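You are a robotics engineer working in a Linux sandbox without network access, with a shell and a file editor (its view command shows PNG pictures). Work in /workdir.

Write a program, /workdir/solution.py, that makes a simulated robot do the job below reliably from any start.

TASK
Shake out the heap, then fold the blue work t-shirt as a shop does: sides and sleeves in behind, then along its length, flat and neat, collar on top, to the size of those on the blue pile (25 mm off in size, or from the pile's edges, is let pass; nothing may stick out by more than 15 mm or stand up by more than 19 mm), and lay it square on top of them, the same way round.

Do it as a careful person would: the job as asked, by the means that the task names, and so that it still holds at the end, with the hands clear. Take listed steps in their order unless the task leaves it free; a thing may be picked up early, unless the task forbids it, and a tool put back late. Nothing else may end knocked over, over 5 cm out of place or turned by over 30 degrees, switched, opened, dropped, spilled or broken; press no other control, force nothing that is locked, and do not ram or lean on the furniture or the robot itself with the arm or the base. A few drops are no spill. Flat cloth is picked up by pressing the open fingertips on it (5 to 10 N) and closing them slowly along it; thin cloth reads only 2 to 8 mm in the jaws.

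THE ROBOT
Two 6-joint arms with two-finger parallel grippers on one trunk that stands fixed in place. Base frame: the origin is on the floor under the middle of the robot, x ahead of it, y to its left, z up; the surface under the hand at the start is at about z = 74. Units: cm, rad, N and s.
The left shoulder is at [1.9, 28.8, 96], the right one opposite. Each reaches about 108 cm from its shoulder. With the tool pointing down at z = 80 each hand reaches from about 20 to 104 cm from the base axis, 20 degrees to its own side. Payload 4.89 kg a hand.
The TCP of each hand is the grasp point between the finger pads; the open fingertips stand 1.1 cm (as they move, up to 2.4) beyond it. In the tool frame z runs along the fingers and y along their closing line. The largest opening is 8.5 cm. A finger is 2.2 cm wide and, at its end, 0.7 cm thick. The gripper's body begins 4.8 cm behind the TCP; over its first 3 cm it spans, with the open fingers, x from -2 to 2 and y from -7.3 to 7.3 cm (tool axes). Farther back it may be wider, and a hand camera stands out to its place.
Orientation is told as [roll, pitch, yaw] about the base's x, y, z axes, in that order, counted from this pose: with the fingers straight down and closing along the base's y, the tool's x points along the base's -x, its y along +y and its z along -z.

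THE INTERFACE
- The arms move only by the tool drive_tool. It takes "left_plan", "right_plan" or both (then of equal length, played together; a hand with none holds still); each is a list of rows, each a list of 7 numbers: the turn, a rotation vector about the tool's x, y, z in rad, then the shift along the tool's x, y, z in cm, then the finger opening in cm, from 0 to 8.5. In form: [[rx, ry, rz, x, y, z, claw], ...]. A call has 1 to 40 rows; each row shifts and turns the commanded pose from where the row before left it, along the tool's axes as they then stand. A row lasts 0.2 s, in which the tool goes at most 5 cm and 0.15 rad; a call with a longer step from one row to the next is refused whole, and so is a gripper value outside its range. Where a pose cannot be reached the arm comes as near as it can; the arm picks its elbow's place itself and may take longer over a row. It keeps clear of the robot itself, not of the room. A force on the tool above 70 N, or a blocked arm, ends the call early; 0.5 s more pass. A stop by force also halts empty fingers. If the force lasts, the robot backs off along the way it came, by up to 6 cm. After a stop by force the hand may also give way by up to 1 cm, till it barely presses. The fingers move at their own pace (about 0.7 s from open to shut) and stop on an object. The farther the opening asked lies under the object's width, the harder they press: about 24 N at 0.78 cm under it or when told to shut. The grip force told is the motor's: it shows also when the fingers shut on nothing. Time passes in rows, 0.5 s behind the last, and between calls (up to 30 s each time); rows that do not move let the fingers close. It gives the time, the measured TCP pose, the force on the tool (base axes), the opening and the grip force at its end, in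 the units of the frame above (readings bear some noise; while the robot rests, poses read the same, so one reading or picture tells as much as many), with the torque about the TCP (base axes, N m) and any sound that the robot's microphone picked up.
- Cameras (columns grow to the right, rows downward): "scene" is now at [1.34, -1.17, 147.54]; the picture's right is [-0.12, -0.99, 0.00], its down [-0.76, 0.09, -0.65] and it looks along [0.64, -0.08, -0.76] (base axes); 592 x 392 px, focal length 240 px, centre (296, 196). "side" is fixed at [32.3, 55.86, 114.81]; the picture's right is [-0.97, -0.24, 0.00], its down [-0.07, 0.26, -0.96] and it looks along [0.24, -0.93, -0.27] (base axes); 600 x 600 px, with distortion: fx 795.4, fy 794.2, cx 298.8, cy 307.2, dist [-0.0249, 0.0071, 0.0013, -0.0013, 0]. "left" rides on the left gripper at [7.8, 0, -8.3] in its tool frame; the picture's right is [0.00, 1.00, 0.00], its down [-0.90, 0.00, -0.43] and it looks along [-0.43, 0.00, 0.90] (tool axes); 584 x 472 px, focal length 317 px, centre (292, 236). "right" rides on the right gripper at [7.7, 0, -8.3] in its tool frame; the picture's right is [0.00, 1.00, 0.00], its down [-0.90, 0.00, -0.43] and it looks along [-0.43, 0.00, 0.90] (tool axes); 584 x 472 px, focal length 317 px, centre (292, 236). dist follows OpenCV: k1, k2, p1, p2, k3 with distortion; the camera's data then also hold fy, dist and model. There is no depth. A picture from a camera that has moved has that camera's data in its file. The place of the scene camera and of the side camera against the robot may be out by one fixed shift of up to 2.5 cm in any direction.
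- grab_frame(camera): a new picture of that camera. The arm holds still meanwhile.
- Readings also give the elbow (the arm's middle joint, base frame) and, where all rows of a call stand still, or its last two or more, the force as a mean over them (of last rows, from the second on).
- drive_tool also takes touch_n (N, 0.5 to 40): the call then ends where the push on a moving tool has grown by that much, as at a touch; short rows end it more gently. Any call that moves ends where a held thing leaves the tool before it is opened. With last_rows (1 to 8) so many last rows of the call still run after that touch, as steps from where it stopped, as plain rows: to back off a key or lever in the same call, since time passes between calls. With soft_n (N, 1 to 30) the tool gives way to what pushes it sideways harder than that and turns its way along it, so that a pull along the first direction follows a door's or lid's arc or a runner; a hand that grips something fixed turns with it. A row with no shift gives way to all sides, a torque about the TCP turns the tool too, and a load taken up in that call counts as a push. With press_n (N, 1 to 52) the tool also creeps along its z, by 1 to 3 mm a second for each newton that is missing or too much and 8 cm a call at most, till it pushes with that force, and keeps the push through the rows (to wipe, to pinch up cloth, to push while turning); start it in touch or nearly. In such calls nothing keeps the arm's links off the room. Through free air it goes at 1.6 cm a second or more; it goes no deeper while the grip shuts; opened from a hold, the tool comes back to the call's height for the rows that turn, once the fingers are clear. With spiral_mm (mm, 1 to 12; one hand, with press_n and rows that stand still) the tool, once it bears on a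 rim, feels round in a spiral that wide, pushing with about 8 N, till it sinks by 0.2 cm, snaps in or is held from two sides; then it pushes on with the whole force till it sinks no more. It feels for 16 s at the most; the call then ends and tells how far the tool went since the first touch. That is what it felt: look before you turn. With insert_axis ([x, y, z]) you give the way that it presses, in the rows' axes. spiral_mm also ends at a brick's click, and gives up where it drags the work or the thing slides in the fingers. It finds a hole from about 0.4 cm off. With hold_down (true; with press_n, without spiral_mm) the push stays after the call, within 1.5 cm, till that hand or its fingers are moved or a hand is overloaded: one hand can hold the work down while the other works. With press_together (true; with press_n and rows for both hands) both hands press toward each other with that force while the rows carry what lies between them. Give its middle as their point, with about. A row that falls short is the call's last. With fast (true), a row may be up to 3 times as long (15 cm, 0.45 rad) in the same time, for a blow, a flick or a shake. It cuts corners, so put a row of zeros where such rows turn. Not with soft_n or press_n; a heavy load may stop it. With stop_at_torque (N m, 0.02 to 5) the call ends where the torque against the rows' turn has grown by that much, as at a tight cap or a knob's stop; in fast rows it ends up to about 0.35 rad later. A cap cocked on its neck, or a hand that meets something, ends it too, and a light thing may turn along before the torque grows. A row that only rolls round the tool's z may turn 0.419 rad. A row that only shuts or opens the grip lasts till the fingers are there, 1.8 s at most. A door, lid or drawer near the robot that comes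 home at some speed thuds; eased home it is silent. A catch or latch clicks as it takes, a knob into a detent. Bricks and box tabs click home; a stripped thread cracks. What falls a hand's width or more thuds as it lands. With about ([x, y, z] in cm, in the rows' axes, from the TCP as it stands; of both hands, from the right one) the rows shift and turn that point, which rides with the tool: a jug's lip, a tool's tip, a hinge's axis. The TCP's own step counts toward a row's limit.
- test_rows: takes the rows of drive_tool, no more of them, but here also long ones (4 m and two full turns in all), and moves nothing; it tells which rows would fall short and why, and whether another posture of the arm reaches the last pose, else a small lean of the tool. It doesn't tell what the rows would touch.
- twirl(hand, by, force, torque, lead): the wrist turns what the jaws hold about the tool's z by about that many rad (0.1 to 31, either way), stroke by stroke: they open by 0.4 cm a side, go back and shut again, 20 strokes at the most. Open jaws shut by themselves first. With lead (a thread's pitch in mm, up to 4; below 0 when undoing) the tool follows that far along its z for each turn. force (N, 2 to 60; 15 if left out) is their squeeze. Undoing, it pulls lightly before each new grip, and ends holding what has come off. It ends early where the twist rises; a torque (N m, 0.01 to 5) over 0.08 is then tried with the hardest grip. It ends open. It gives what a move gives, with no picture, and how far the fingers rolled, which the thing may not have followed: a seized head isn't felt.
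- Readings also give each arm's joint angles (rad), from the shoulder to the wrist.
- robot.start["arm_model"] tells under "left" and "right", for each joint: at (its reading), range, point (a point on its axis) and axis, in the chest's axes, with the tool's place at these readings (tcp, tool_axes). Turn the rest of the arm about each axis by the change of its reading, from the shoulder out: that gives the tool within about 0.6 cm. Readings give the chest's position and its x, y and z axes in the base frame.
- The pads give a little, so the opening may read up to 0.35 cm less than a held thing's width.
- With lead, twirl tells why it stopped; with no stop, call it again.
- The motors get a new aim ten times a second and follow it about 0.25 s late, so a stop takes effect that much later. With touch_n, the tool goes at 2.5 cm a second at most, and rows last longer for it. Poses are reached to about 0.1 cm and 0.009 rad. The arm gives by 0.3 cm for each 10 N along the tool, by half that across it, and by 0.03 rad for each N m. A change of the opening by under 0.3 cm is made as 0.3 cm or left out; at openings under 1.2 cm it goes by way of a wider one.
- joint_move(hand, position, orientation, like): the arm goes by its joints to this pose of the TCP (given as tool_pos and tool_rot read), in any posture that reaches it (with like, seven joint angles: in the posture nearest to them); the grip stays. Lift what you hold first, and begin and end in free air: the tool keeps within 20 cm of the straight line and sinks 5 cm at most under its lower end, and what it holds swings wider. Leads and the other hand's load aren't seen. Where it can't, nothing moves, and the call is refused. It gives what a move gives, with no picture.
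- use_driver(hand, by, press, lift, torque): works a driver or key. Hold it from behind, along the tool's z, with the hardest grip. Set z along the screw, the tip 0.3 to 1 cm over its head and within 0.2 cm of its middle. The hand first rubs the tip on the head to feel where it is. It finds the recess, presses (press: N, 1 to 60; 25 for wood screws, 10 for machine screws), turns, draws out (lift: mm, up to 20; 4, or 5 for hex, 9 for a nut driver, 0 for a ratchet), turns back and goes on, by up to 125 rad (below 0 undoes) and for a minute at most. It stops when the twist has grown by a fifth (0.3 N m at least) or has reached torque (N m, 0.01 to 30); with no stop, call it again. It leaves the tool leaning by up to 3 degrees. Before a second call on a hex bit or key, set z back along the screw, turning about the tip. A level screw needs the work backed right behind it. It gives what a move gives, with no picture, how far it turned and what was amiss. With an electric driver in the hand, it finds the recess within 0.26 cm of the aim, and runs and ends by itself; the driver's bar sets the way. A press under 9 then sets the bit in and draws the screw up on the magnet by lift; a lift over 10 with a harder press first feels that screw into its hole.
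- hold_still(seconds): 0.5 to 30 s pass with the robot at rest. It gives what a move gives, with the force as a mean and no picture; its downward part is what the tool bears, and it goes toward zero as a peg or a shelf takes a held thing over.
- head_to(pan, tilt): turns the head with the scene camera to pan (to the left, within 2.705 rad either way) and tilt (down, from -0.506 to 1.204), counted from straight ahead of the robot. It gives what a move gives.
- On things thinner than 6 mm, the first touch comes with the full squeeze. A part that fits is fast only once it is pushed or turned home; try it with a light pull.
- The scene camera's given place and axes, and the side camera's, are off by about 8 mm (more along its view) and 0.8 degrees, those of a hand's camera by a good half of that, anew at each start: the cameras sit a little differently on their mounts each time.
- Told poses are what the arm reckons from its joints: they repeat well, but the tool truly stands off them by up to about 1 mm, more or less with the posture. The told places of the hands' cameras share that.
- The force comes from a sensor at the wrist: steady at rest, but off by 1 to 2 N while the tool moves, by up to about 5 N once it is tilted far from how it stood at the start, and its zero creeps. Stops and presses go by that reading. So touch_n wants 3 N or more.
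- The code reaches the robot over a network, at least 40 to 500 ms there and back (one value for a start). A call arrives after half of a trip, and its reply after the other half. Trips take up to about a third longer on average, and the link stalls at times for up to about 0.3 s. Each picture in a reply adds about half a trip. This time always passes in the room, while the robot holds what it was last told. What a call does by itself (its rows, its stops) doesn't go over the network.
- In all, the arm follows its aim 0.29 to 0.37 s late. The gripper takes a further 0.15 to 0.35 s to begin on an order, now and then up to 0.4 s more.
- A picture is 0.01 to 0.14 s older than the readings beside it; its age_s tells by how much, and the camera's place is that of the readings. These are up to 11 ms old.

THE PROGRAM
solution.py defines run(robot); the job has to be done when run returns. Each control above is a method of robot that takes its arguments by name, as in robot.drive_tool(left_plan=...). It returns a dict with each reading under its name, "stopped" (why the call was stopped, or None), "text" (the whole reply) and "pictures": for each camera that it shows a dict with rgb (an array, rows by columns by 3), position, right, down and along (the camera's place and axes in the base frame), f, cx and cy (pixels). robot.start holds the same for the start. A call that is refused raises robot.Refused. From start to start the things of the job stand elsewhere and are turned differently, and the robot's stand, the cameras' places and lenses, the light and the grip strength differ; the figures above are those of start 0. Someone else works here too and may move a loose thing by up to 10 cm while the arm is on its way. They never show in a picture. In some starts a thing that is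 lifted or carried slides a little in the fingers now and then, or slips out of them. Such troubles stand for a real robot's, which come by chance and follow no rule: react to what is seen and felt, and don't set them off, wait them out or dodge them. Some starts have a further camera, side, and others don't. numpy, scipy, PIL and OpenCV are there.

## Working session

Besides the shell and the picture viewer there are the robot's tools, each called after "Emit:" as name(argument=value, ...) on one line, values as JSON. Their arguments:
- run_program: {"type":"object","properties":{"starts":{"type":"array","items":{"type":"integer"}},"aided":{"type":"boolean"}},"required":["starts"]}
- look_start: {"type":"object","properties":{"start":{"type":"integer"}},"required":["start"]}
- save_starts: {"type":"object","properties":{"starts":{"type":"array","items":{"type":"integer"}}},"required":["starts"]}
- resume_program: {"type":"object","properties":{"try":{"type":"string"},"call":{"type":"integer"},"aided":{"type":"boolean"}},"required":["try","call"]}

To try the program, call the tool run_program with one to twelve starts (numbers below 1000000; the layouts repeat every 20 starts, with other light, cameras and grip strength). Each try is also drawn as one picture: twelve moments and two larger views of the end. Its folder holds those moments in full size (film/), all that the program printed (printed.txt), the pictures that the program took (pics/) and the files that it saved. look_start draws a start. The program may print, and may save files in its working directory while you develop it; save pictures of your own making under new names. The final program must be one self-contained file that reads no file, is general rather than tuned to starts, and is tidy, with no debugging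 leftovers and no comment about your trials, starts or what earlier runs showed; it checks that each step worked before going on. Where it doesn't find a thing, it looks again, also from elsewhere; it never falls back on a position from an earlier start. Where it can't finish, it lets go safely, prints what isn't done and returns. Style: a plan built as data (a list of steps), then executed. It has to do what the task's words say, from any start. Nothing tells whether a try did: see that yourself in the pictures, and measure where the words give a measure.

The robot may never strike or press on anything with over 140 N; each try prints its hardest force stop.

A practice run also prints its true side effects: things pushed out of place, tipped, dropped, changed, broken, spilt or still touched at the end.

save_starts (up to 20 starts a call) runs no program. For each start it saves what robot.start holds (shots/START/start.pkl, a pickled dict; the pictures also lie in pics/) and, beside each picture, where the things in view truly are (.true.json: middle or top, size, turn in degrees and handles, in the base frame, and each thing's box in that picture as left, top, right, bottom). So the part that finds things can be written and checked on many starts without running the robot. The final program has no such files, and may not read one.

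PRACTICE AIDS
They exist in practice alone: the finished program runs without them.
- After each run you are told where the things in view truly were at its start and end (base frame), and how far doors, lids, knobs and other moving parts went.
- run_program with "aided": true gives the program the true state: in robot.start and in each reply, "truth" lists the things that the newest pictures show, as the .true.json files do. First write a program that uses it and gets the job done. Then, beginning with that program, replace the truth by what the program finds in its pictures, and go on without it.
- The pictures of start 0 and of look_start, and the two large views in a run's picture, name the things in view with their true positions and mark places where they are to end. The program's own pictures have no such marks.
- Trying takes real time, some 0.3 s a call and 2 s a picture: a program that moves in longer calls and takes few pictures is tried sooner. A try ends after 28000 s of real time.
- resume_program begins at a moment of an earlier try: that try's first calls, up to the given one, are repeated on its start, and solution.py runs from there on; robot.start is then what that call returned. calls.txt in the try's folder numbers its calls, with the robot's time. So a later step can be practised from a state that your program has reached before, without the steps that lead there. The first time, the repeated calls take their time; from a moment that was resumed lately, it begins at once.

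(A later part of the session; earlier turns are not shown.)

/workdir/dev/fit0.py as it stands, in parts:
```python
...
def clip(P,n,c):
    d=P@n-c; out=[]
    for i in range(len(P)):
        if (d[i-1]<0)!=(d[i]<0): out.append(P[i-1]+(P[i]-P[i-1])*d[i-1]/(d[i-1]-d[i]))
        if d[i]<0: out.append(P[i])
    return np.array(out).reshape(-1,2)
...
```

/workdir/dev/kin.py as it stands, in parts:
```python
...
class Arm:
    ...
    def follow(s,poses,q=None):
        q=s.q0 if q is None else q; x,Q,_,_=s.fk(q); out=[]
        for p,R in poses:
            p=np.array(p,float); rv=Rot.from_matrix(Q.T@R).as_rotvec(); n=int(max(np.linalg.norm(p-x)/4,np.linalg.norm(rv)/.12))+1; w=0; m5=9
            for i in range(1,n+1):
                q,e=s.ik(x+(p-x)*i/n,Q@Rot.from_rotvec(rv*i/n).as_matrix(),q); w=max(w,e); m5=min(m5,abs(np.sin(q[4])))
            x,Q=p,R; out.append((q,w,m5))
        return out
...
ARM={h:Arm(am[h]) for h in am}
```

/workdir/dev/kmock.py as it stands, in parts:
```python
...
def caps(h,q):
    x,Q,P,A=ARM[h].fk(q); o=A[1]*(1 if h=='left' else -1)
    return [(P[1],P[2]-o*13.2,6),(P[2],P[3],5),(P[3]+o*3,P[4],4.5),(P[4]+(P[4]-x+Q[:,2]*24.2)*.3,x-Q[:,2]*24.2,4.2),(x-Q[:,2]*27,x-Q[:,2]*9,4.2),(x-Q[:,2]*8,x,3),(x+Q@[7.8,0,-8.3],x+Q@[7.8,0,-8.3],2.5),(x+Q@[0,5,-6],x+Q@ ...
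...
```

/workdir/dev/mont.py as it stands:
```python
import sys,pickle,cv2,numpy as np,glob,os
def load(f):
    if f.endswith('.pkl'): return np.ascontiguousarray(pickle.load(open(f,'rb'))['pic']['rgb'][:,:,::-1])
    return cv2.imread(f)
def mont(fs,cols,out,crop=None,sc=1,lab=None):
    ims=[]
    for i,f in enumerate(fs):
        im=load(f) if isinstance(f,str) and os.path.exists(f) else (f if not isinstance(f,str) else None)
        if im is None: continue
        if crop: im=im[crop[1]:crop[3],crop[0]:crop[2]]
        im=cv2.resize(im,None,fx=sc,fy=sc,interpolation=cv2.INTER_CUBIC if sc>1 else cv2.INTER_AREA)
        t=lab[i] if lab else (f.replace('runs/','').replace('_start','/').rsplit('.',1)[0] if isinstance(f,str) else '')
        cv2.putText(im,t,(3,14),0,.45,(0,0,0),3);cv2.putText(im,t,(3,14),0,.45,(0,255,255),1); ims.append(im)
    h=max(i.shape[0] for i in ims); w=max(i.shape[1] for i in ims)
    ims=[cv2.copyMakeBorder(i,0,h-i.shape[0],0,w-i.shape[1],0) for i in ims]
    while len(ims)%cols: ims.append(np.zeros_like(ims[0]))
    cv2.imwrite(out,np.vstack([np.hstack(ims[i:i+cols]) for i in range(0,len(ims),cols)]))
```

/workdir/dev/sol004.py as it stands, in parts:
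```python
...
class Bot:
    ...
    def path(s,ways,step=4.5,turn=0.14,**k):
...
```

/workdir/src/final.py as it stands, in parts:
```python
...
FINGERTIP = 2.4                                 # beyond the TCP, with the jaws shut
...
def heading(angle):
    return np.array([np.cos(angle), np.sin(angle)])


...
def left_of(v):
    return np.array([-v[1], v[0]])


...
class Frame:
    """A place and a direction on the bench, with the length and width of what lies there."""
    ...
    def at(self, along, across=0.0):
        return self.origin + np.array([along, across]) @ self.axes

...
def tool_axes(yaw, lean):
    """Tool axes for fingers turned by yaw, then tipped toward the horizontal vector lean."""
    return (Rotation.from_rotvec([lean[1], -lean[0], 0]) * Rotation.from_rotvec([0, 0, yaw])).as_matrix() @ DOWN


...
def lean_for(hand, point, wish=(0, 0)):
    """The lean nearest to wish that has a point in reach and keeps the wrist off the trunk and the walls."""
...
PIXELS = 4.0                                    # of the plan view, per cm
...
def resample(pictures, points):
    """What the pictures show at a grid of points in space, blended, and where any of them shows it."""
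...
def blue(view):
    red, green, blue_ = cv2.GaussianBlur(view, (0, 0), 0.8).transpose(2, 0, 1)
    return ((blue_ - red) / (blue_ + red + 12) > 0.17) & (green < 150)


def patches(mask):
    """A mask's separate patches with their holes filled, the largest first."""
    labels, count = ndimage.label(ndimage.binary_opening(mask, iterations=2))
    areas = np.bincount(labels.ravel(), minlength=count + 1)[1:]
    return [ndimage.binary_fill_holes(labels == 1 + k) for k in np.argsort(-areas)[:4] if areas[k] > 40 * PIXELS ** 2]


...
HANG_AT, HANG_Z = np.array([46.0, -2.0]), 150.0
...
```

View /workdir/tmp/a.png

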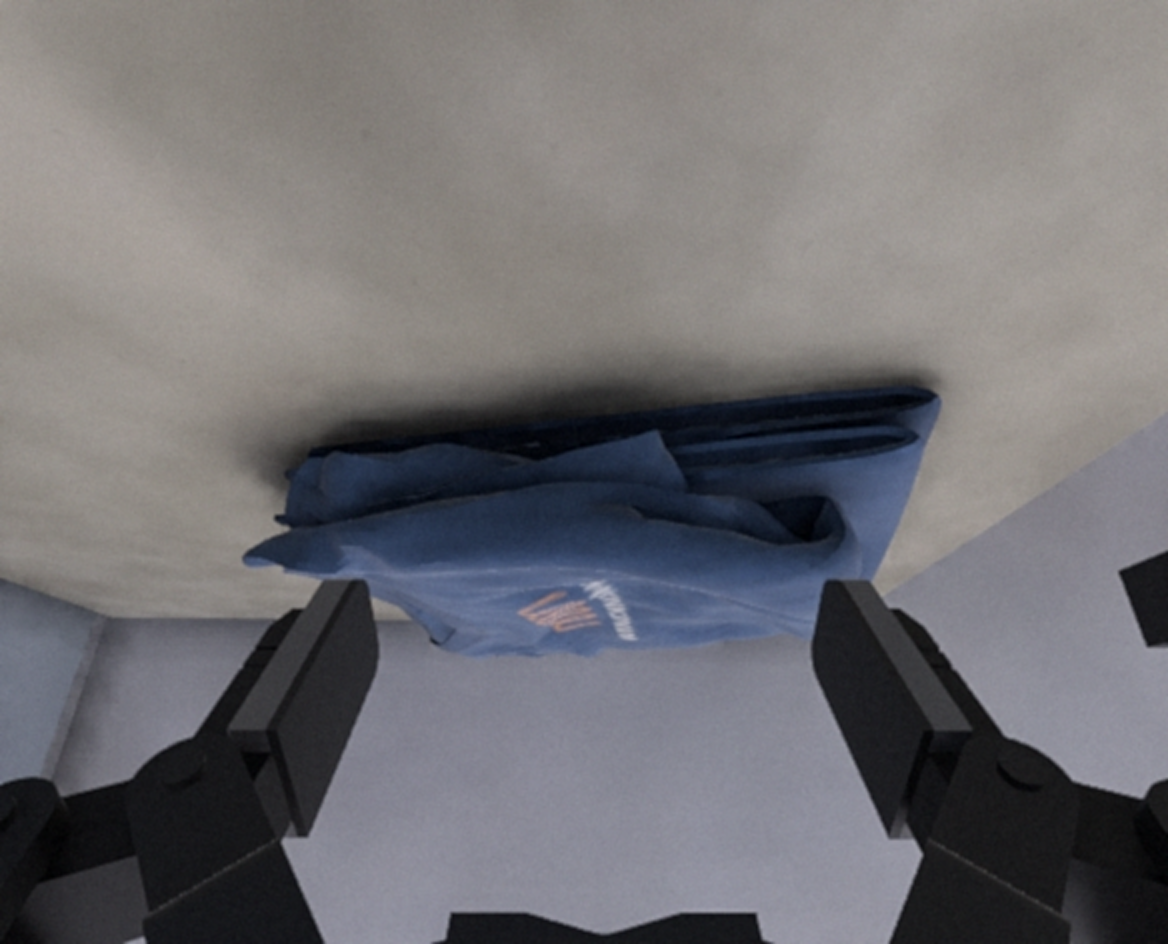

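View /workdir/runs/010_start4/film.png

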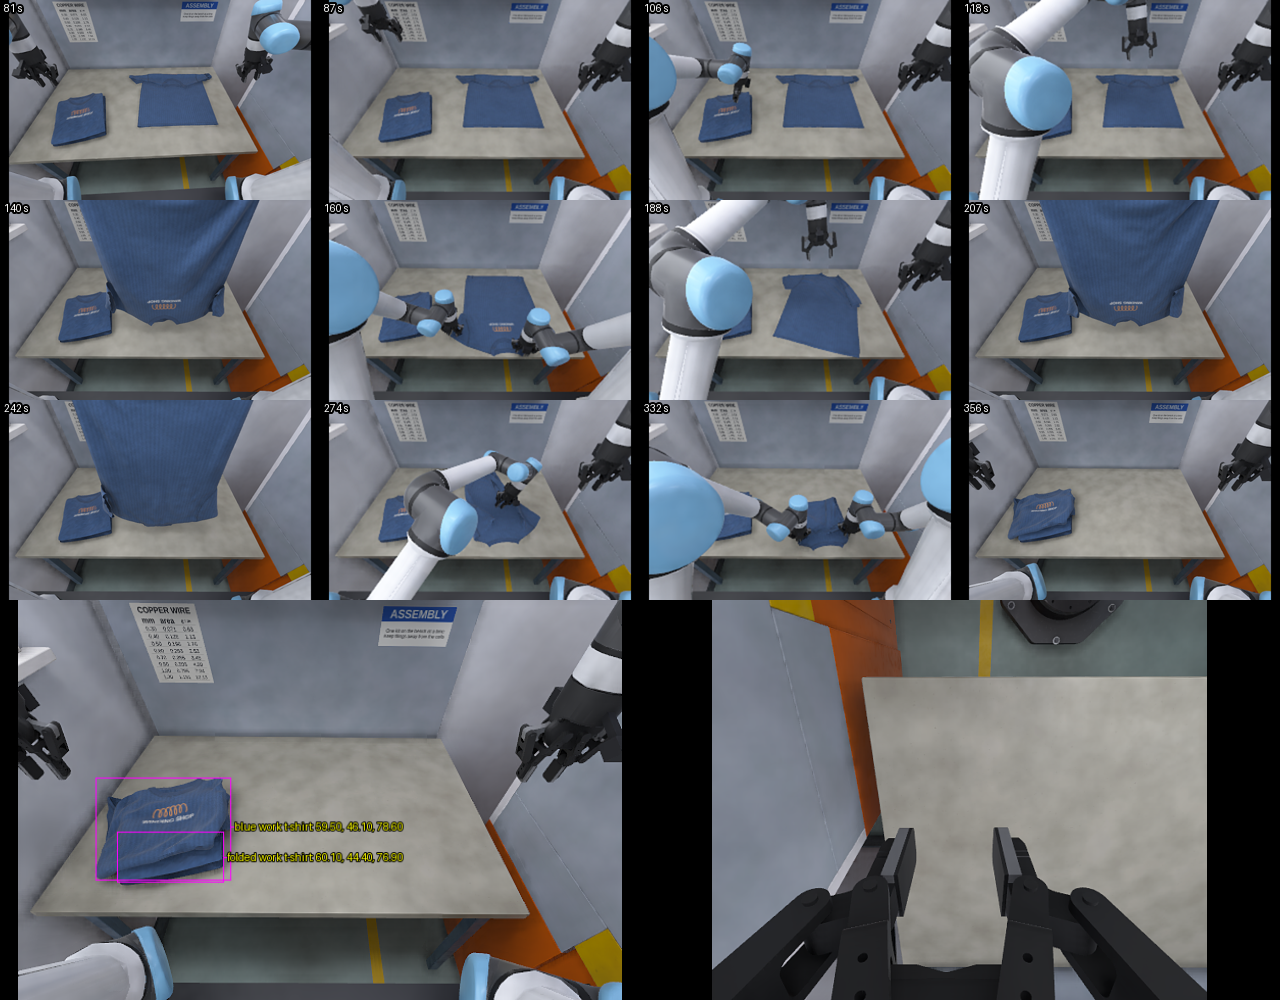

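```bash
cd /workdir; grep -n "def " runs/009_start4/solution.py | tail -40; sed -n '/^def lay_face_down/,/^def /p' runs/009_start4/solution.py; grep -n "W/2\|W / 2" runs/009_start4/solution.py; cut -c1-230 runs/009_start4/log.txt | sed -n '30,70p'
```

```text
131:    def _aim(hand, state, aim):
147:    def _rows(self, hand, track):
157:    def move(self, waypoints, **options):
183:def parked(hand):
194:def plan_view(pictures, z):
210:def remounted(picture, error):
217:def hand_picture(arms, hand):
224:def camera_aim(camera_point, tilt, yaw=0.0):
230:def blue(view):
235:def largest(mask):
242:def outline(mask):
255:    def local(self, points):
258:    def at(self, along, across):
261:    def covers(self, points, margin=0.0):
265:def box_round(mask, toward=(1, 0), trim=0.6):
277:def log(*a): print(*[np.round(x,2).tolist() if isinstance(x,np.ndarray) else (round(x,2) if isinstance(x,float) else x) for x in a],file=_LOG,flush=True)
279:def _logged(s,name,**k):
290:def keep(name,view,mask=None,marks=()):
294:def tip_height(opening,tilt): return (2.5-.75*(opening/7)**2)*np.cos(tilt)+1.1*np.sin(tilt)
295:def fingertips_at(h,point,yaw,z,opening):
301:def pinch(arms,grips,z=BENCH_Z,opening=4.0,force=7):
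311:def survey(arms,name,y,z=BENCH_Z+.3,pile=None):
317:def pile_in(view,valid): return largest(blue(view)&valid&(GRID[...,1]>21)&(GRID[...,1]<70)&(GRID[...,0]>31))
318:def look_pile(arms,xy,z=77.7):
324:def calibrate(arms,pile):
332:    def seen(p,X):
334:    def misfit(x): return np.r_[np.ravel([seen(remounted(p,x[:6]),x[6:])-seen(p,X) for p,X in zip(pics,rays)])/.5,x[:6]/[.5,.5,.8,.008,.008,.008],(x[8]-77.9)/.5]
337:def both(middle,z,span,angle=0.,spin=np.pi/2,lean=None,claw=None,**k):
339:def corner(mask,d,e):
343:def rise(k=10): return {h:to(by=[0,0,k]) for h in HANDS}
344:def lay(arms,pile,W):
359:def frame(m):
367:def edge(f,m,v,s):
369:def brush(arms,f):
370:    def way(u,z,**k):
376:def flip(hand,f,v,u,W):
380:def sides(arms,pile,W):
385:def length(arms,pile):
395:def transfer(arms,pile,f):
405:def run(robot):
357:        ways+=[{h:to(P(W/2+3,4)),'step':5},{h:to(P(W/2-2,4.5)),'step':5},{h:to(P(ut,1.2)),'step':4},{h:to(claw=3.5)},{h:to(by=[*(-SIDE[h]*b*2),.5]),'rows':2},{h:to(P(ut,9))},{h:to([*(at(88)+SIDE[h]*b*24),92])}]
377:    s=SIDE[hand]; w=u-W/2; ut=W/2-w+2.3; b=left_of(f.axis)*s
379:    return [{hand:to(P(W/2+.75*w,.3*w+.5)),'step':6},{hand:to(P(W/2,.6*w+.5)),'step':6},{hand:to(P(ut,2),lean=b*.5),'step':6},{hand:to(claw=2.5)},{hand:to(by=[*(-b*4),-.3]),'rows':2},{hand:to(by=[0,0,9])}]
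#27 t=110.5 dt=2.5 n=2 real=2 | l [67.3,-12.0,119.5] w=8.53 F=[0.4,-0.2,0.2] | r [40.0,-37.9,116.0] w=4.08 F=[0.3,0.1,-0.3] 
#28 pic left
hem [50.75, 9.0] [50.75, -39.25]
#29 t=114.5 dt=4.0 n=13 real=9 | l [51.5,7.6,76.6] w=4.0 F=[0.3,0.1,0.6] | r [51.4,-37.9,76.5] w=4.08 F=[0.0,0.4,1.0] 
#30 t=115.5 dt=1.0 n=1 real=8 | l [51.5,7.6,76.5] w=4.0 F=[-0.1,0.2,3.4] | r [51.5,-37.9,76.5] w=4.08 F=[-0.1,0.1,2.4] 
#31 t=123.8 dt=8.3 n=8 real=74 | l [51.5,7.5,76.7] w=0.4 F=[0.1,-0.9,2.8] | r [51.5,-37.9,76.7] w=0.25 F=[0.3,1.0,0.9] 
#32 pic right [77.1,[[51.3,-37.8,74.2],[50.8,7.6,74.1],[96.9,18.2,75.9],[94.7,-46.5,75.7]],[86.3,-16.3,74.6],0.74]
#33 t=126.5 dt=2.7 n=7 real=30 | l [45.9,15.8,149.9] w=0.4 F=[0.6,-0.4,-0.6] | r [46.0,-23.7,149.8] w=0.25 F=[0.4,1.4,-0.9] 
#34 t=129.3 dt=2.8 n=6 real=23 | l [45.8,19.7,150.0] w=0.4 F=[0.7,-3.0,-0.3] | r [46.0,-27.6,149.8] w=0.25 F=[0.4,4.1,-0.7] stopped in row 5 (right hand): the force on the tool changed by as much as was asked; the commanded pose n
taut 46.11
#35 pic scene [148.8,[[46.7,-27.0,147.5],[46.4,18.2,147.8],[44.7,19.3,91.9],[44.4,-29.0,92.7]],[47.6,-5.7,83.3],0.09]
line -11.5 0.18
#36 t=135.3 dt=6.0 n=23 real=116 | l [95.7,20.1,77.4] w=0.35 F=[0.4,-2.7,0.3] | r [103.9,-25.8,77.7] w=0.25 F=[-0.8,3.7,0.6] 
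#37 pic scene [76.7,[[105.4,-25.6,75.7],[97.2,20.1,75.2],[42.7,16.2,76.5],[51.8,-36.0,75.2]],[37.6,-16.3,74.2],0.93]
#38 t=143.6 dt=8.3 n=26 real=60 | l [83.7,18.6,91.9] w=3.48 F=[0.1,-0.2,0.2] | r [92.3,-28.8,91.9] w=3.52 F=[0.3,0.5,0.2] 
#39 t=146.7 dt=3.1 n=6 real=5 | l [59.3,-8.2,114.9] w=8.53 F=[-0.6,0.2,-0.6] | r [40.2,-37.8,116.3] w=4.05 F=[0.2,0.7,-0.2] 
#40 pic left [76.6,[[102.7,-8.5,74.6],[100.8,1.7,74.7],[48.1,15.8,76.5],[54.3,-35.7,75.1]],[39.2,-15.9,74.2],0.77]
#41 t=149.2 dt=2.5 n=2 real=3 | l [67.4,-8.0,119.6] w=8.53 F=[0.5,-0.6,0.2] | r [40.2,-37.8,116.3] w=4.05 F=[0.1,0.8,-0.4] 
#42 pic left
frame [36.55, -11.31] 5.99 68.02 [(6, 18.5, 21.3), (12, 25.8, 29.4), (18, 26.4, 31.7), (24, 22.5, 29.3), (30, 17.0, 26.6), (36, 16.4, 22.6), (42, 16.3, 20.6), (48, 15.6, 18.8), (54, 15.3, 17.1), (60, 14.6, 15.2), (66, 14.0, 13.4)]
sleeves {'left': 24.14501396001892, 'right': 29.898741215429265}
#43 t=152.9 dt=3.7 n=7 real=17 | l [53.0,14.7,76.7] w=3.55 F=[-0.7,-0.3,3.3] | r [58.6,-39.0,76.7] w=3.52 F=[1.2,-0.4,3.0] 
#44 t=154.0 dt=1.1 n=1 real=10 | l [53.0,14.6,76.6] w=3.55 F=[-0.6,0.3,4.4] | r [58.7,-39.0,76.7] w=3.52 F=[0.6,-0.4,4.4] 
#45 t=163.1 dt=9.1 n=8 real=95 | l [53.0,14.6,76.8] w=0.47 F=[0.8,-0.3,2.6] | r [58.7,-39.1,76.9] w=0.47 F=[-0.1,0.0,3.2] 
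#46 t=169.8 dt=6.7 n=24 real=55 | l [52.8,16.4,99.9] w=2.45 F=[0.0,0.0,-0.1] | r [55.1,-6.4,80.1] w=2.55 F=[-1.5,-1.6,-0.7]  right hand out of reach, approached as far as the arm can: row 24 (row 24: the arm would meet the other a
#47 t=171.6 dt=1.8 n=5 real=9 | l [52.9,16.6,99.7] w=8.15 F=[-1.6,25.2,-9.2] | r [55.0,-7.0,81.0] w=4.05 F=[-1.1,-1.5,-0.4]  left hand out of reach, approached as far as the arm can: row 1 (row 1: the arm would meet the other arm;
#48 pic left [78.8,[[102.4,-8.8,74.6],[100.8,1.7,74.7],[50.1,-3.0,77.7],[52.3,-12.8,74.5]],[39.4,-16.0,74.2],0.59]
#49 t=172.9 dt=1.3 n=4 real=2 | l [53.6,16.2,100.1] w=8.32 F=[-2.0,12.4,-7.0] | r [55.4,-7.3,81.2] w=4.05 F=[-1.2,-1.2,0.0] stopped in row 2 (left hand): the force on the tool passed its limit at 84 N (the readings are from after 
#50 pic left
frame [40.22, -4.2] 8.46 29.52 [(6, 8.5, 9.9), (12, 8.5, 13.0), (18, 8.1, 8.3), (24, 8.9, 6.5)]
#51 t=175.5 dt=2.6 n=6 real=6 | l [67.4,7.0,76.9] w=4.47 F=[-0.2,-0.5,0.5] | r [68.7,-7.8,76.6] w=4.55 F=[0.2,0.3,0.2] 
#52 t=176.5 dt=1.0 n=1 real=9 | l [67.5,7.0,76.7] w=4.47 F=[-0.2,-0.1,0.5] | r [68.7,-7.9,76.4] w=4.55 F=[0.0,0.6,2.2] 
#53 t=184.5 dt=8.0 n=8 real=98 | l [67.5,7.0,77.0] w=0.45 F=[0.3,-1.1,2.5] | r [68.8,-7.9,76.7] w=0.4 F=[0.4,0.5,2.8] 
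#54 t=188.7 dt=4.2 n=13 real=56 | l [44.0,3.8,78.1] w=0.35 F=[0.3,-8.1,0.5] | r [46.2,-10.6,78.1] w=0.35 F=[1.4,8.0,2.0] 
#55 pic scene [80.4,[[72.5,-6.0,74.6],[67.6,2.5,74.6],[48.3,1.0,74.5],[54.2,-10.6,74.6]],[42.6,-13.6,74.2],0.26]
#56 t=191.9 dt=3.2 n=4 real=35 | l [43.7,6.4,88.3] w=4.55 F=[0.3,0.2,-1.0] | r [46.6,-13.2,88.3] w=4.47 F=[0.4,0.1,0.1] 
#57 t=194.8 dt=2.9 n=10 real=4 | l [59.1,-8.1,115.0] w=8.53 F=[-0.5,0.0,-0.6] | r [40.2,-38.0,116.0] w=4.0 F=[-0.2,0.3,-0.5] 
#58 pic left [80.2,[[71.4,-6.4,74.6],[66.6,2.3,75.0],[47.5,-0.4,74.5],[54.4,-11.3,74.6]],[43.0,-15.1,74.2],0.27]
#59 t=196.3 dt=1.5 n=2 real=2 | l [67.5,-8.0,119.5] w=8.53 F=[0.7,-0.2,-0.1] | r [40.2,-38.0,116.0] w=4.0 F=[0.2,0.5,-0.6] 
#60 pic left
pack [56.24, -5.75] 20.46 32.18 30.69
```

```bash
cd /workdir; cat > tmp/t8.py <<'E'
import sys,pickle,glob; sys.path.insert(0,'src'); sys.path.insert(0,'dev')
from final import *
from mont import mont
ims=[]
for n in (38,50,62,74):
    p=pickle.load(open(f'runs/010_start4/p{n:03d}.pkl','rb'))['pic']
    down, across = np.meshgrid(np.arange(12, 85, 1 / PIXELS), np.arange(-40, 40, 1 / PIXELS), indexing='ij')
    view, valid = resample([p], np.dstack([np.full(down.shape, HANG_AT[0]), HANG_AT[1] + across, HANG_Z - FINGERTIP - down]))
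    cloth=patches(blue(view)&valid&(across>-30)&(across<19))[0]
    print(n,down[cloth].max(),[down[cloth & (np.abs(across - lane) < 2)].max(initial=0) for lane in (-16, 16)],cloth[(np.abs(across) < 17) & (down < 54) & valid].mean())
    im=np.ascontiguousarray(view[:,:,::-1].clip(0,255).astype('u1'))
    for c in cv2.findContours(cloth.astype('u1'),0,1)[0]: cv2.polylines(im,[c],True,(0,255,255),1)
    ims.append(im[:,::-1].copy())
mont(ims,4,'tmp/a.png')
E
python tmp/t8.py
```

```text
38 63.0 [np.float64(59.0), np.float64(54.0)] 0.9954585537918871
50 64.5 [np.float64(61.25), np.float64(54.0)] 0.9979276895943563
62 63.5 [np.float64(60.0), np.float64(57.0)] 0.999647266313933
74 63.75 [np.float64(59.75), np.float64(60.25)] 1.0
```

View /workdir/tmp/a.png

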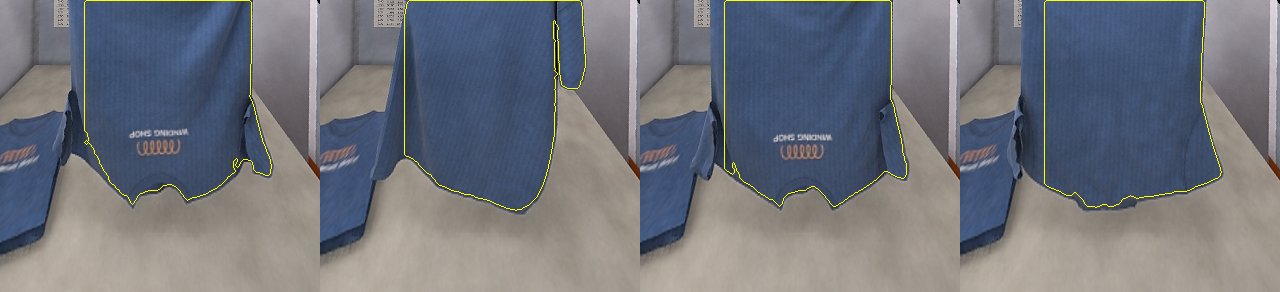

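```bash
cd /workdir; sed -n 344,358p runs/009_start4/solution.py; python - <<'E'
import pickle,cv2,numpy as np,sys
sys.path.insert(0,'dev')
from mont import mont
ims=[]
for f in ('009_start4/p042','010_start4/p080','010_start4/p078','010_start4/p090'):
    d=pickle.load(open(f'runs/{f}.pkl','rb')); p=d['pic'] if 'pic' in d else d
    im=p['rgb'][:,:,::-1]
    def px(X):
        r=np.array(X)-p['position']; return int(p['cx']+p['f']*(r@p['right'])/(r@p['along'])),int(p['cy']+p['f']*(r@p['down'])/(r@p['along']))
    u,v=px((98,-4,75) if len(ims)<2 else (54,-12,75)); w,h=(110,60) if len(ims)<2 else (220,120)
    c=im[max(v-h,0):v+h,max(u-w,0):u+w]
    c=cv2.resize(c,(770,420),interpolation=cv2.INTER_CUBIC)
    c=np.clip((c.astype('f')-40)*1.9,0,255).astype('u1')
    ims.append(c[::-1,::-1].copy())
mont(ims,2,'tmp/a.png')
E
```

```text
def lay(arms,pile,W):
    view,m=survey(arms,'s1',-12,pile=pile)
    c={h:corner(m,np.array([-1.,0]),np.array([0,SIDE[h]*1.])) for h in HANDS}; e=unit(c['left']-c['right']); n=-left_of(e); log('hem',c['left'],c['right'])
    pinch(arms,{h:(c[h]+n*.7-SIDE[h]*e*1.4,angle_of(n)-SIDE[h]*np.pi) for h in HANDS})
    arms.picture('right'); top=150
    arms.move([rise(),both([46,-4],top,40)])
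    arms.move([{h:to(by=[0,SIDE[h]*6,0]) for h in HANDS}|{'step':1}],touch_n=3.5)
    d=np.linalg.norm(arms.place('left')-arms.place('right'))-1.2; log('taut',d); arms.picture('scene')
    yc=GRID[pile.covers(GRID)&(np.abs(GRID[...,0]-53)<8)][:,1].min()-38; a=np.arctan2(-3-yc,47); at=lambda x:np.array([x,yc+(x-53)*np.tan(a)]); b=left_of(heading(a)); log('line',yc,a)
    arms.move([both(at(27),top,d,a,step=8),{'rows':2},both(at(27),top-20,d,a),both(at(45),96,d,a,step=8),both(at(85),82,d,a,.4,step=8),both(at(100),77.6,d,a,0,step=5)])
    arms.picture('scene'); ways=[]
    for h in HANDS:
        P=lambda u,z:[*(at(100)+SIDE[h]*u*b),BENCH_Z+2.4+z]; ut=W-d/2+.8
        ways+=[{h:to(P(W/2+3,4)),'step':5},{h:to(P(W/2-2,4.5)),'step':5},{h:to(P(ut,1.2)),'step':4},{h:to(claw=3.5)},{h:to(by=[*(-SIDE[h]*b*2),.5]),'rows':2},{h:to(P(ut,9))},{h:to([*(at(88)+SIDE[h]*b*24),92])}]
    arms.move(ways)
```

View /workdir/tmp/a.png

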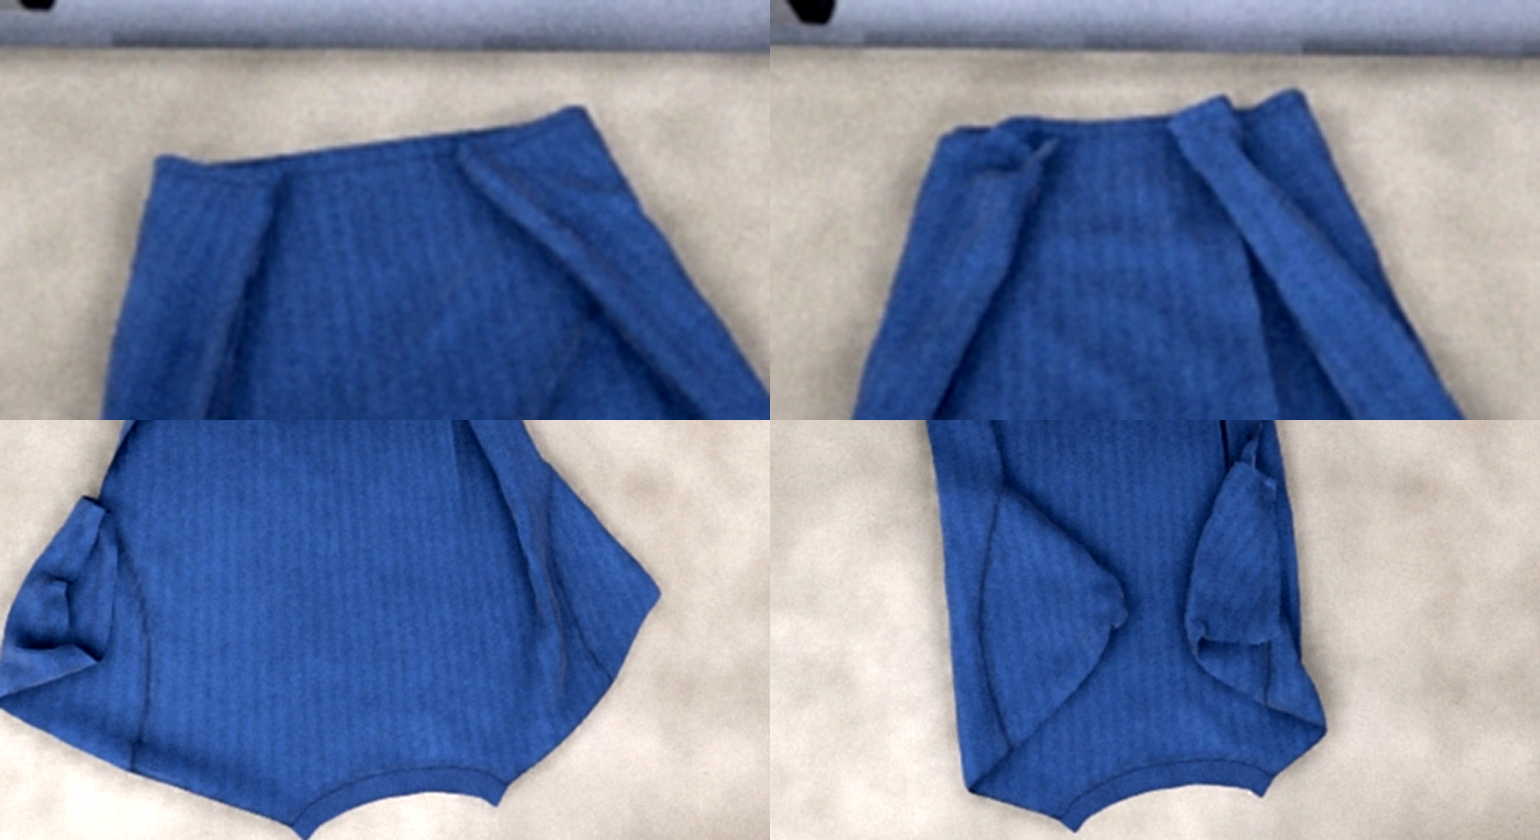

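```bash
cd /workdir; cat tmp/t5.py; ls dev; cat dev/mock.py 2>/dev/null; for s in $(seq 0 19); do ls shots/$s/pics 2>/dev/null | grep -q side && echo -n "$s "; done; echo; grep -n "" runs/010_start4/calls.txt | sed -n '28,34p;100,110p'
```

```text
import sys,os; sys.path.insert(0,'/workdir/dev'); sys.path.insert(0,'/workdir')
from mock import *
os.chdir('/workdir/tmp/m'); os.system('rm -f *.pkl')
import solution as S,inspect
n=int(sys.argv[1]); T=lambda P:P@R2(.16).T+[36.5,-14]
OUT2=OUT.copy(); OUT2[6:8,1]*=.6; strip=OUT.copy(); strip[:,1]=strip[:,1].clip(-14.,14.); pack=strip.copy(); pack[:,0]=pack[:,0].clip(0,36)
heap=np.array([(48,-12),(55,-18),(70,-14),(68,4),(52,6)]); W=dict(span=72,hangs=[(47,False),(50,False),(67,True),(67,True)])
def state():
    st=[f.function for f in inspect.stack()]; step=S._S['step']
    if step=='find_pile' or (step=='shake_out' and W.get('trail') is None): return [heap]
    if step=='shake_out': return [np.array([(55,-8),(64,-8),(64,-40),(56,-40)]) if W['trail']=='right' else np.array([(55,-14),(64,-14),(64,20),(56,20)])]
    if step=='take_hem': return [np.array([(88,28),(42,-4),(88,-42)])] if len(W['hangs'])==3 else [np.array([(42,11),(42,-37),(90,-42),(90,17)])]
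    if step=='turn_round': return [np.array([(40,8),(88,8),(88,-40),(40,-40)])]
    if step=='lay_face_down': return [T(OUT2)]
    if step=='fold_sides': return [T(strip)]
    return [T(pack)] if 'survey' in st or 'look_at_pile' in st else []
def pics(cam,s):
    st=[f.function for f in inspect.stack()]; onpile=any(k in st for k in ('find_pile','look_at_pile','_final'))
    return {'pic':render(camera(s,cam),texture(state(),pile_of(n)),77.6 if onpile else 74.5,lambda p:S.remounted(p,np.array([.4,-.3,.9,.008,-.006,.007]))),'truth':None}
_t=S.trail
def trail(a,h): _t(a,h); W['trail']=h
S.trail=trail; _h=S.hang
def hang(job):
    r=W['hangs'][0]; W['span']=46.5 if r[1] else 72 if len(W['hangs'])==4 else 67; _h(job); W['hangs'].pop(0); job.print_seen=len(W['hangs'])==1; return r
S.hang=hang
S.corner_pairs=lambda v,m,j:[(2,np.array([(42,-4),(88,-42)] if len(W['hangs'])==3 else [(42,11),(42,-37)],float))]
m=KMock(n,pics)
def touch(s):
    x={h:ARM[h].fk(s.q[h])[0] for h in ARM}
    return x['left'][2]<80.4 if S._S['step']=='find_pile' else np.linalg.norm(x['left']-x['right'])>W['span']
m.touch=touch
S._S['stop_at']=[s.do.__name__ for s in S.PLAN]+['find_pile','shake_out','take_hem','turn_round','lay_face_down','fold_sides','fold_length','lay_on_pile']
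S.run(m); print('t',m.t)
base.py
expA.py
expB.py
expC.py
fit0.py
hooks.py
kin.py
kmock.py
lib0.py
lib1.py
mock.py
mont.py
see0.py
show.py
sol004.py
v.py
import sys,os; sys.path.insert(0,'/workdir/dev')
from kmock import *
import cv2
CORNER=np.array([16.,-64.])
HALF=np.array([(2,0),(0,7.7),(6.8,21),(15.3,35),(28.4,28.8),(28,23.8),(69,23.8)]); OUT=np.vstack([HALF,HALF[:0:-1]*[1,-1]])
def R2(a): return np.array([[np.cos(a),-np.sin(a)],[np.sin(a),np.cos(a)]])
def texture(polys,pile):
    im=np.full((392,568,3),(60,70,70),'u1'); im[(32-16)*4:(109-16)*4,10*4:135*4]=(165,160,142)
    c,a=pile; box=(np.c_[OUT[:,0].clip(0,36),OUT[:,1].clip(-13.7,13.7)]*[-1,1]+[18,0]); box[[2,-2],0]=14.8; box=box@R2(a).T+c
    for P in [box]+polys: cv2.fillPoly(im,[((P-CORNER)[:,::-1]*4).astype('i4')],(62,90,130))
    cv2.circle(im,(int((c[1]+64)*4),int((c[0]+2-16)*4)),12,(220,140,90),-1)
    return im
def camera(s,cam):
    if cam=='scene': return dict(s.start['pictures']['scene'])
    x,Q,_,_=ARM[cam].fk(s.q[cam]); return dict(position=x+Q@[7.8,0,-8.3],right=Q@[0,1,0],down=Q@[-.903,0,-.429],along=Q@[-.429,0,.903],f=317,cx=292,cy=236,rgb=np.zeros((472,584,3),'u1'))
def render(p,tex,z=74.5,err=None):
    nominal=p
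    if err: p=err(p)
    v,u=np.indices(p['rgb'].shape[:2]); d=((u-p['cx'])[..., None]*p['right']+(v-p['cy'])[..., None]*p['down'])/p['f']+p['along']
    t=(z-p['position'][2])/np.minimum(d[...,2],-1e-3); X=(p['position'][:2]+t[...,None]*d[...,:2]-CORNER)*4
    return {**nominal,'rgb':cv2.remap(tex,X[...,1].astype('f'),X[...,0].astype('f'),cv2.INTER_LINEAR)}
def pile_of(n):
    import json,glob
    fs=sorted(glob.glob(f'/workdir/shots/{n}/pics/*.true.json'))
    ts=[x for f in fs for x in json.load(open(f))['things']]
    for f in glob.glob(f'/workdir/runs/00[34]_start{n}/t0.pkl'): ts+=pickle.load(open(f,'rb'))['truth']
    t=max([x for x in ts if x['name'].startswith('folded')],key=lambda x:x['centre'][2])
    return np.array(t['centre'][:2]),np.radians(t['yaw']+90)
0 1 2 3 4 5 6 7 8 9 10 11 12 13 14 15 16 17 18 19 
28:28 72.9 s grab_frame
29:29 80.7 s drive_tool
30:30 81.0 s grab_frame
31:31 82.3 s head_to
32:32 85.2 s drive_tool
33:33 85.3 s grab_frame
34:34 87.0 s drive_tool
100:100 231.9 s drive_tool
101:101 235.9 s drive_tool
102:102 238.7 s drive_tool
103:103 242.1 s drive_tool
104:104 242.2 s grab_frame
105:105 252.2 s drive_tool
106:106 254.7 s drive_tool
107:107 257.4 s drive_tool
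108:108 257.6 s grab_frame
109:109 259.0 s drive_tool
110:110 259.2 s grab_frame
```

View /workdir/runs/010_start4/film/09_274s.png

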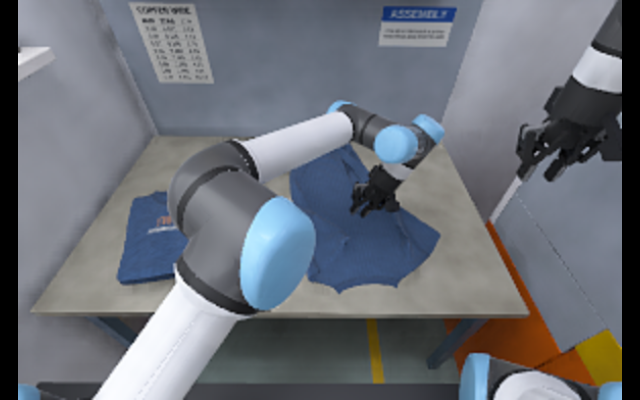

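```bash
cd /workdir; cat dev/kmock.py; cat dev/kin.py
```

```text
import sys,os; sys.path.insert(0,'/workdir/dev')
from kin import *
import kin,pickle
def segd(a,b,c,d):
    t=np.linspace(0,1,9)[:,None]; return np.linalg.norm((a+t*(b-a))[:,None]-(c+t*(d-c))[None],axis=2).min()
def caps(h,q):
    x,Q,P,A=ARM[h].fk(q); o=A[1]*(1 if h=='left' else -1)
    return [(P[1],P[2]-o*13.2,6),(P[2],P[3],5),(P[3]+o*3,P[4],4.5),(P[4]+(P[4]-x+Q[:,2]*24.2)*.3,x-Q[:,2]*24.2,4.2),(x-Q[:,2]*27,x-Q[:,2]*9,4.2),(x-Q[:,2]*8,x,3),(x+Q@[7.8,0,-8.3],x+Q@[7.8,0,-8.3],2.5),(x+Q@[0,5,-6],x+Q@[0,-5,-6],2.3)],P
class KMock:
    class Refused(Exception): pass
    def __init__(s,n,pics):
        s.start=pickle.load(open(f'/workdir/shots/{n}/start.pkl','rb')); s.t=0; s.pics=pics; s.n=0
        s.start['truth']=__import__('json').load(open(f'/workdir/shots/{n}/pics/000_scene.true.json'))['things']
        s.q={h:np.array(s.start[h+'_joint angles'])[[0,1,3,4,5,6]] for h in ARM}; s.w={h:8.5 for h in ARM}
    def rep(s,**k):
        s.n+=1; o=dict(t=round(s.t,1),stopped=None,text='',pictures={})
        for h in ARM:
            x,Q,_,_=ARM[h].fk(s.q[h]); o[h+'_tool_pos']=x.round(2).tolist(); o[h+'_tool_rot']=Rot.from_matrix(Q@R0.T).as_euler('xyz').tolist(); o[h+'_grip_width']=max(s.w[h],.35); o[h+'_wrist_force']=[0,0,0]
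        return {**o,**k}
    def head_to(s,**k): s.t+=1.2; return s.rep()
    def hold_still(s,seconds): s.t+=seconds; return s.rep()
    def grab_frame(s,camera):
        d=s.pics(camera,s); return s.rep(pictures={camera:d['pic']},truth=d['truth'])
    def drive_tool(s,fast=False,**k):
        pl={h:k[h+'_plan'] for h in ARM if h+'_plan' in k}; cur={h:ARM[h].fk(s.q[h])[:2] for h in pl}; N=len(list(pl.values())[0]); assert N<=40; msgs={}
        for i in range(N):
            for h in pl:
                r=np.array(pl[h][i]); assert np.linalg.norm(r[:3])<=.15*(3 if fast else 1)+1e-6 and np.linalg.norm(r[3:6])<=5*(3 if fast else 1)+1e-6 and 0<=r[6]<=8.5,r
                x,Q=cur[h]; cur[h]=(x+Q@r[3:6],Q@Rot.from_rotvec(r[:3]).as_matrix()); s.w[h]=r[6]
                q,e=ARM[h].ik(*cur[h],s.q[h]); dq=np.abs(q-s.q[h]).max(); s.q[h]=q
                if e>.4: msgs[h+' short']=(i,round(e,1),cur[h][0].round())
                if dq>.7: msgs[h+' jointstep']=(i,round(dq,2))
                if abs(np.sin(q[4]))<.2: msgs[h+' singular']=(i,)
            C={h:caps(h,s.q[h]) for h in ARM}
            if C['right'][1][3][1]<-52.5: msgs['right wall']=(i,C['right'][1][3].round())
            if C['left'][1][3][1]>61: msgs['left wall']=(i,C['left'][1][3].round())
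            for h in ARM:
                for a,b_,r in C[h][0]:
                    for p in (a,b_):
                        if p[0]+r>83 and p[2]+r>131: msgs[h+' shelf']=(i,p.round())
            g=min((segd(a,b_,c,d)-r-r2,ia,ib) for ia,(a,b_,r) in enumerate(C['left'][0]) for ib,(c,d,r2) in enumerate(C['right'][0]))
            if g[0]<4 and g[0]<msgs.get('arms',(0,[9]))[1][0]: msgs['arms']=(i,np.round(g,1).tolist())
                
            if 'touch_n' in k and s.touch(s): break
        s.t+=N*.2+.7
        if msgs: print('call',s.n+1,[f.function for f in __import__('inspect').stack()[3:7]],msgs)
        if 'touch_n' in k: return s.rep(stopped='touch')
        return s.rep()
import numpy as np,pickle
from scipy.spatial.transform import Rotation as Rot
R0=np.diag([-1.,1,-1])
def rot(roll=0,pitch=0,yaw=0): return Rot.from_euler('xyz',[roll,pitch,yaw]).as_matrix()@R0
def rodr(a,t):
    K=np.array([[0,-a[2],a[1]],[a[2],0,-a[0]],[-a[1],a[0],0]]); return np.eye(3)+np.sin(t)*K+(1-np.cos(t))*K@K
class Arm:
    def __init__(s,m,chest=(0,0,96)):
        I=[0,1,3,4,5,6]
        s.q0=np.array(m['at'])[I]; s.rng=np.array(m['range'])[I]; s.pt=np.array(m['point'])[I]+chest; s.ax=np.array(m['axis'])[I]; s.ax/=np.linalg.norm(s.ax,axis=1)[:,None]
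        s.tcp=np.array(m['tcp'])+chest; s.R=Rot.from_matrix(np.array(m['tool_axes']).T).as_matrix()
    def fk(s,q):
        R=np.eye(3); t=np.zeros(3); P=[];A=[]
        for i in range(6):
            p=R@s.pt[i]+t; a=R@s.ax[i]; P.append(p);A.append(a)
            M=rodr(a,q[i]-s.q0[i]); R=M@R; t=M@(t-p)+p
        return R@s.tcp+t,R@s.R,np.array(P),np.array(A)
    def ik(s,p,R,q,it=60):
        q=np.array(q,float)
        for _ in range(it):
            x,Q,P,A=s.fk(q); e=np.r_[p-x,30*Rot.from_matrix(R@Q.T).as_rotvec()]
            if np.abs(e).max()<.02: break
            J=np.vstack([np.cross(A,x-P).T,30*A.T])
            d=J.T@np.linalg.solve(J@J.T+4*np.eye(6),e); d*=min(1,.3/np.abs(d).max())
            q=np.clip(q+d,s.rng[:,0],s.rng[:,1])
        return q,np.linalg.norm(e)
    def follow(s,poses,q=None):
        q=s.q0 if q is None else q; x,Q,_,_=s.fk(q); out=[]
        for p,R in poses:
            p=np.array(p,float); rv=Rot.from_matrix(Q.T@R).as_rotvec(); n=int(max(np.linalg.norm(p-x)/4,np.linalg.norm(rv)/.12))+1; w=0; m5=9
            for i in range(1,n+1):
                q,e=s.ik(x+(p-x)*i/n,Q@Rot.from_rotvec(rv*i/n).as_matrix(),q); w=max(w,e); m5=min(m5,abs(np.sin(q[4])))
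            x,Q=p,R; out.append((q,w,m5))
        return out
am=pickle.load(open('/workdir/shots/0/start.pkl','rb'))['arm_model']
ARM={h:Arm(am[h]) for h in am}
```

```bash
cd /workdir; cat > tmp/t9.py <<'E'
import sys; sys.path.insert(0,'/workdir/dev'); sys.path.insert(0,'/workdir/src')
from kmock import *
import final as S
head=np.array([1.3,0,147.5])
def sd(a,b,c,d):
    t=np.linspace(0,1,40)[:,None]; return np.linalg.norm((a+t*(b-a))[:,None]-(c+t*(d-c))[None],axis=2).min()
for y0,ang in ((-14,.18),(-18,.28),(-10,.1)):
  sh=S.Frame(np.array([35.,y0]),ang)
  for side in (1,-1):
    for hand in ('left','right'):
      for lean in (0,.5):
        out=side*S.left_of(S.heading(ang)); p=np.r_[sh.at(19,-side*2),78]; l=S.lean_for(hand,p,out*lean)
        q=ARM[hand].follow([(p,S.tool_axes(ang,l))])[0][0]; C,P=caps(hand,q)
        C=C+[(P[2],P[2]-(P[2]-C[0][1]),7.5)]
        cl=[min(sd(head,np.r_[sh.at(a,side*15),75],c,d)-r for c,d,r in C) for a in (6,12,26,32,40,50)]
        print(y0,'side',side,hand,lean,np.round(cl).astype(int))
E
python tmp/t9.py
```

```text
-14 side 1 left 0 [ 7  6  3  3  1 -3]
-14 side 1 left 0.5 [ 1 -1 -2 -2 -1 -3]
-14 side 1 right 0 [17 14 10 11 13 15]
-14 side 1 right 0.5 [19 16 14 14 16 19]
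-14 side -1 left 0 [13 10  5  4  2 -1]
-14 side -1 left 0.5 [17 14  8  7  8 11]
-14 side -1 right 0 [ 7  5 -2 -3 -2 -1]
-14 side -1 right 0.5 [ 3  3  2 -1 -4 -1]
-18 side 1 left 0 [ 7  6  3  2  2 -2]
-18 side 1 left 0.5 [ 2  0 -3 -3 -1 -3]
-18 side 1 right 0 [18 14 11 12 15 17]
-18 side 1 right 0.5 [19 16 15 15 17 21]
-18 side -1 left 0 [12  9  4  2 -1 -3]
-18 side -1 left 0.5 [15 13  6  6  8  9]
-18 side -1 right 0 [ 7  4 -3 -4 -3 -3]
-18 side -1 right 0.5 [ 3  3  0 -3 -2  3]
-10 side 1 left 0 [ 7  6  4  3  0 -4]
-10 side 1 left 0.5 [ 1 -1 -2 -2 -1 -3]
-10 side 1 right 0 [17 14  9 10 12 12]
-10 side 1 right 0.5 [19 16 13 13 15 17]
-10 side -1 left 0 [14 12  6  6  4  2]
-10 side -1 left 0.5 [18 15  9  8  9 12]
-10 side -1 right 0 [ 8  6 -1 -2 -3  1]
-10 side -1 right 0.5 [ 3  2  2  1 -3 -3]
```

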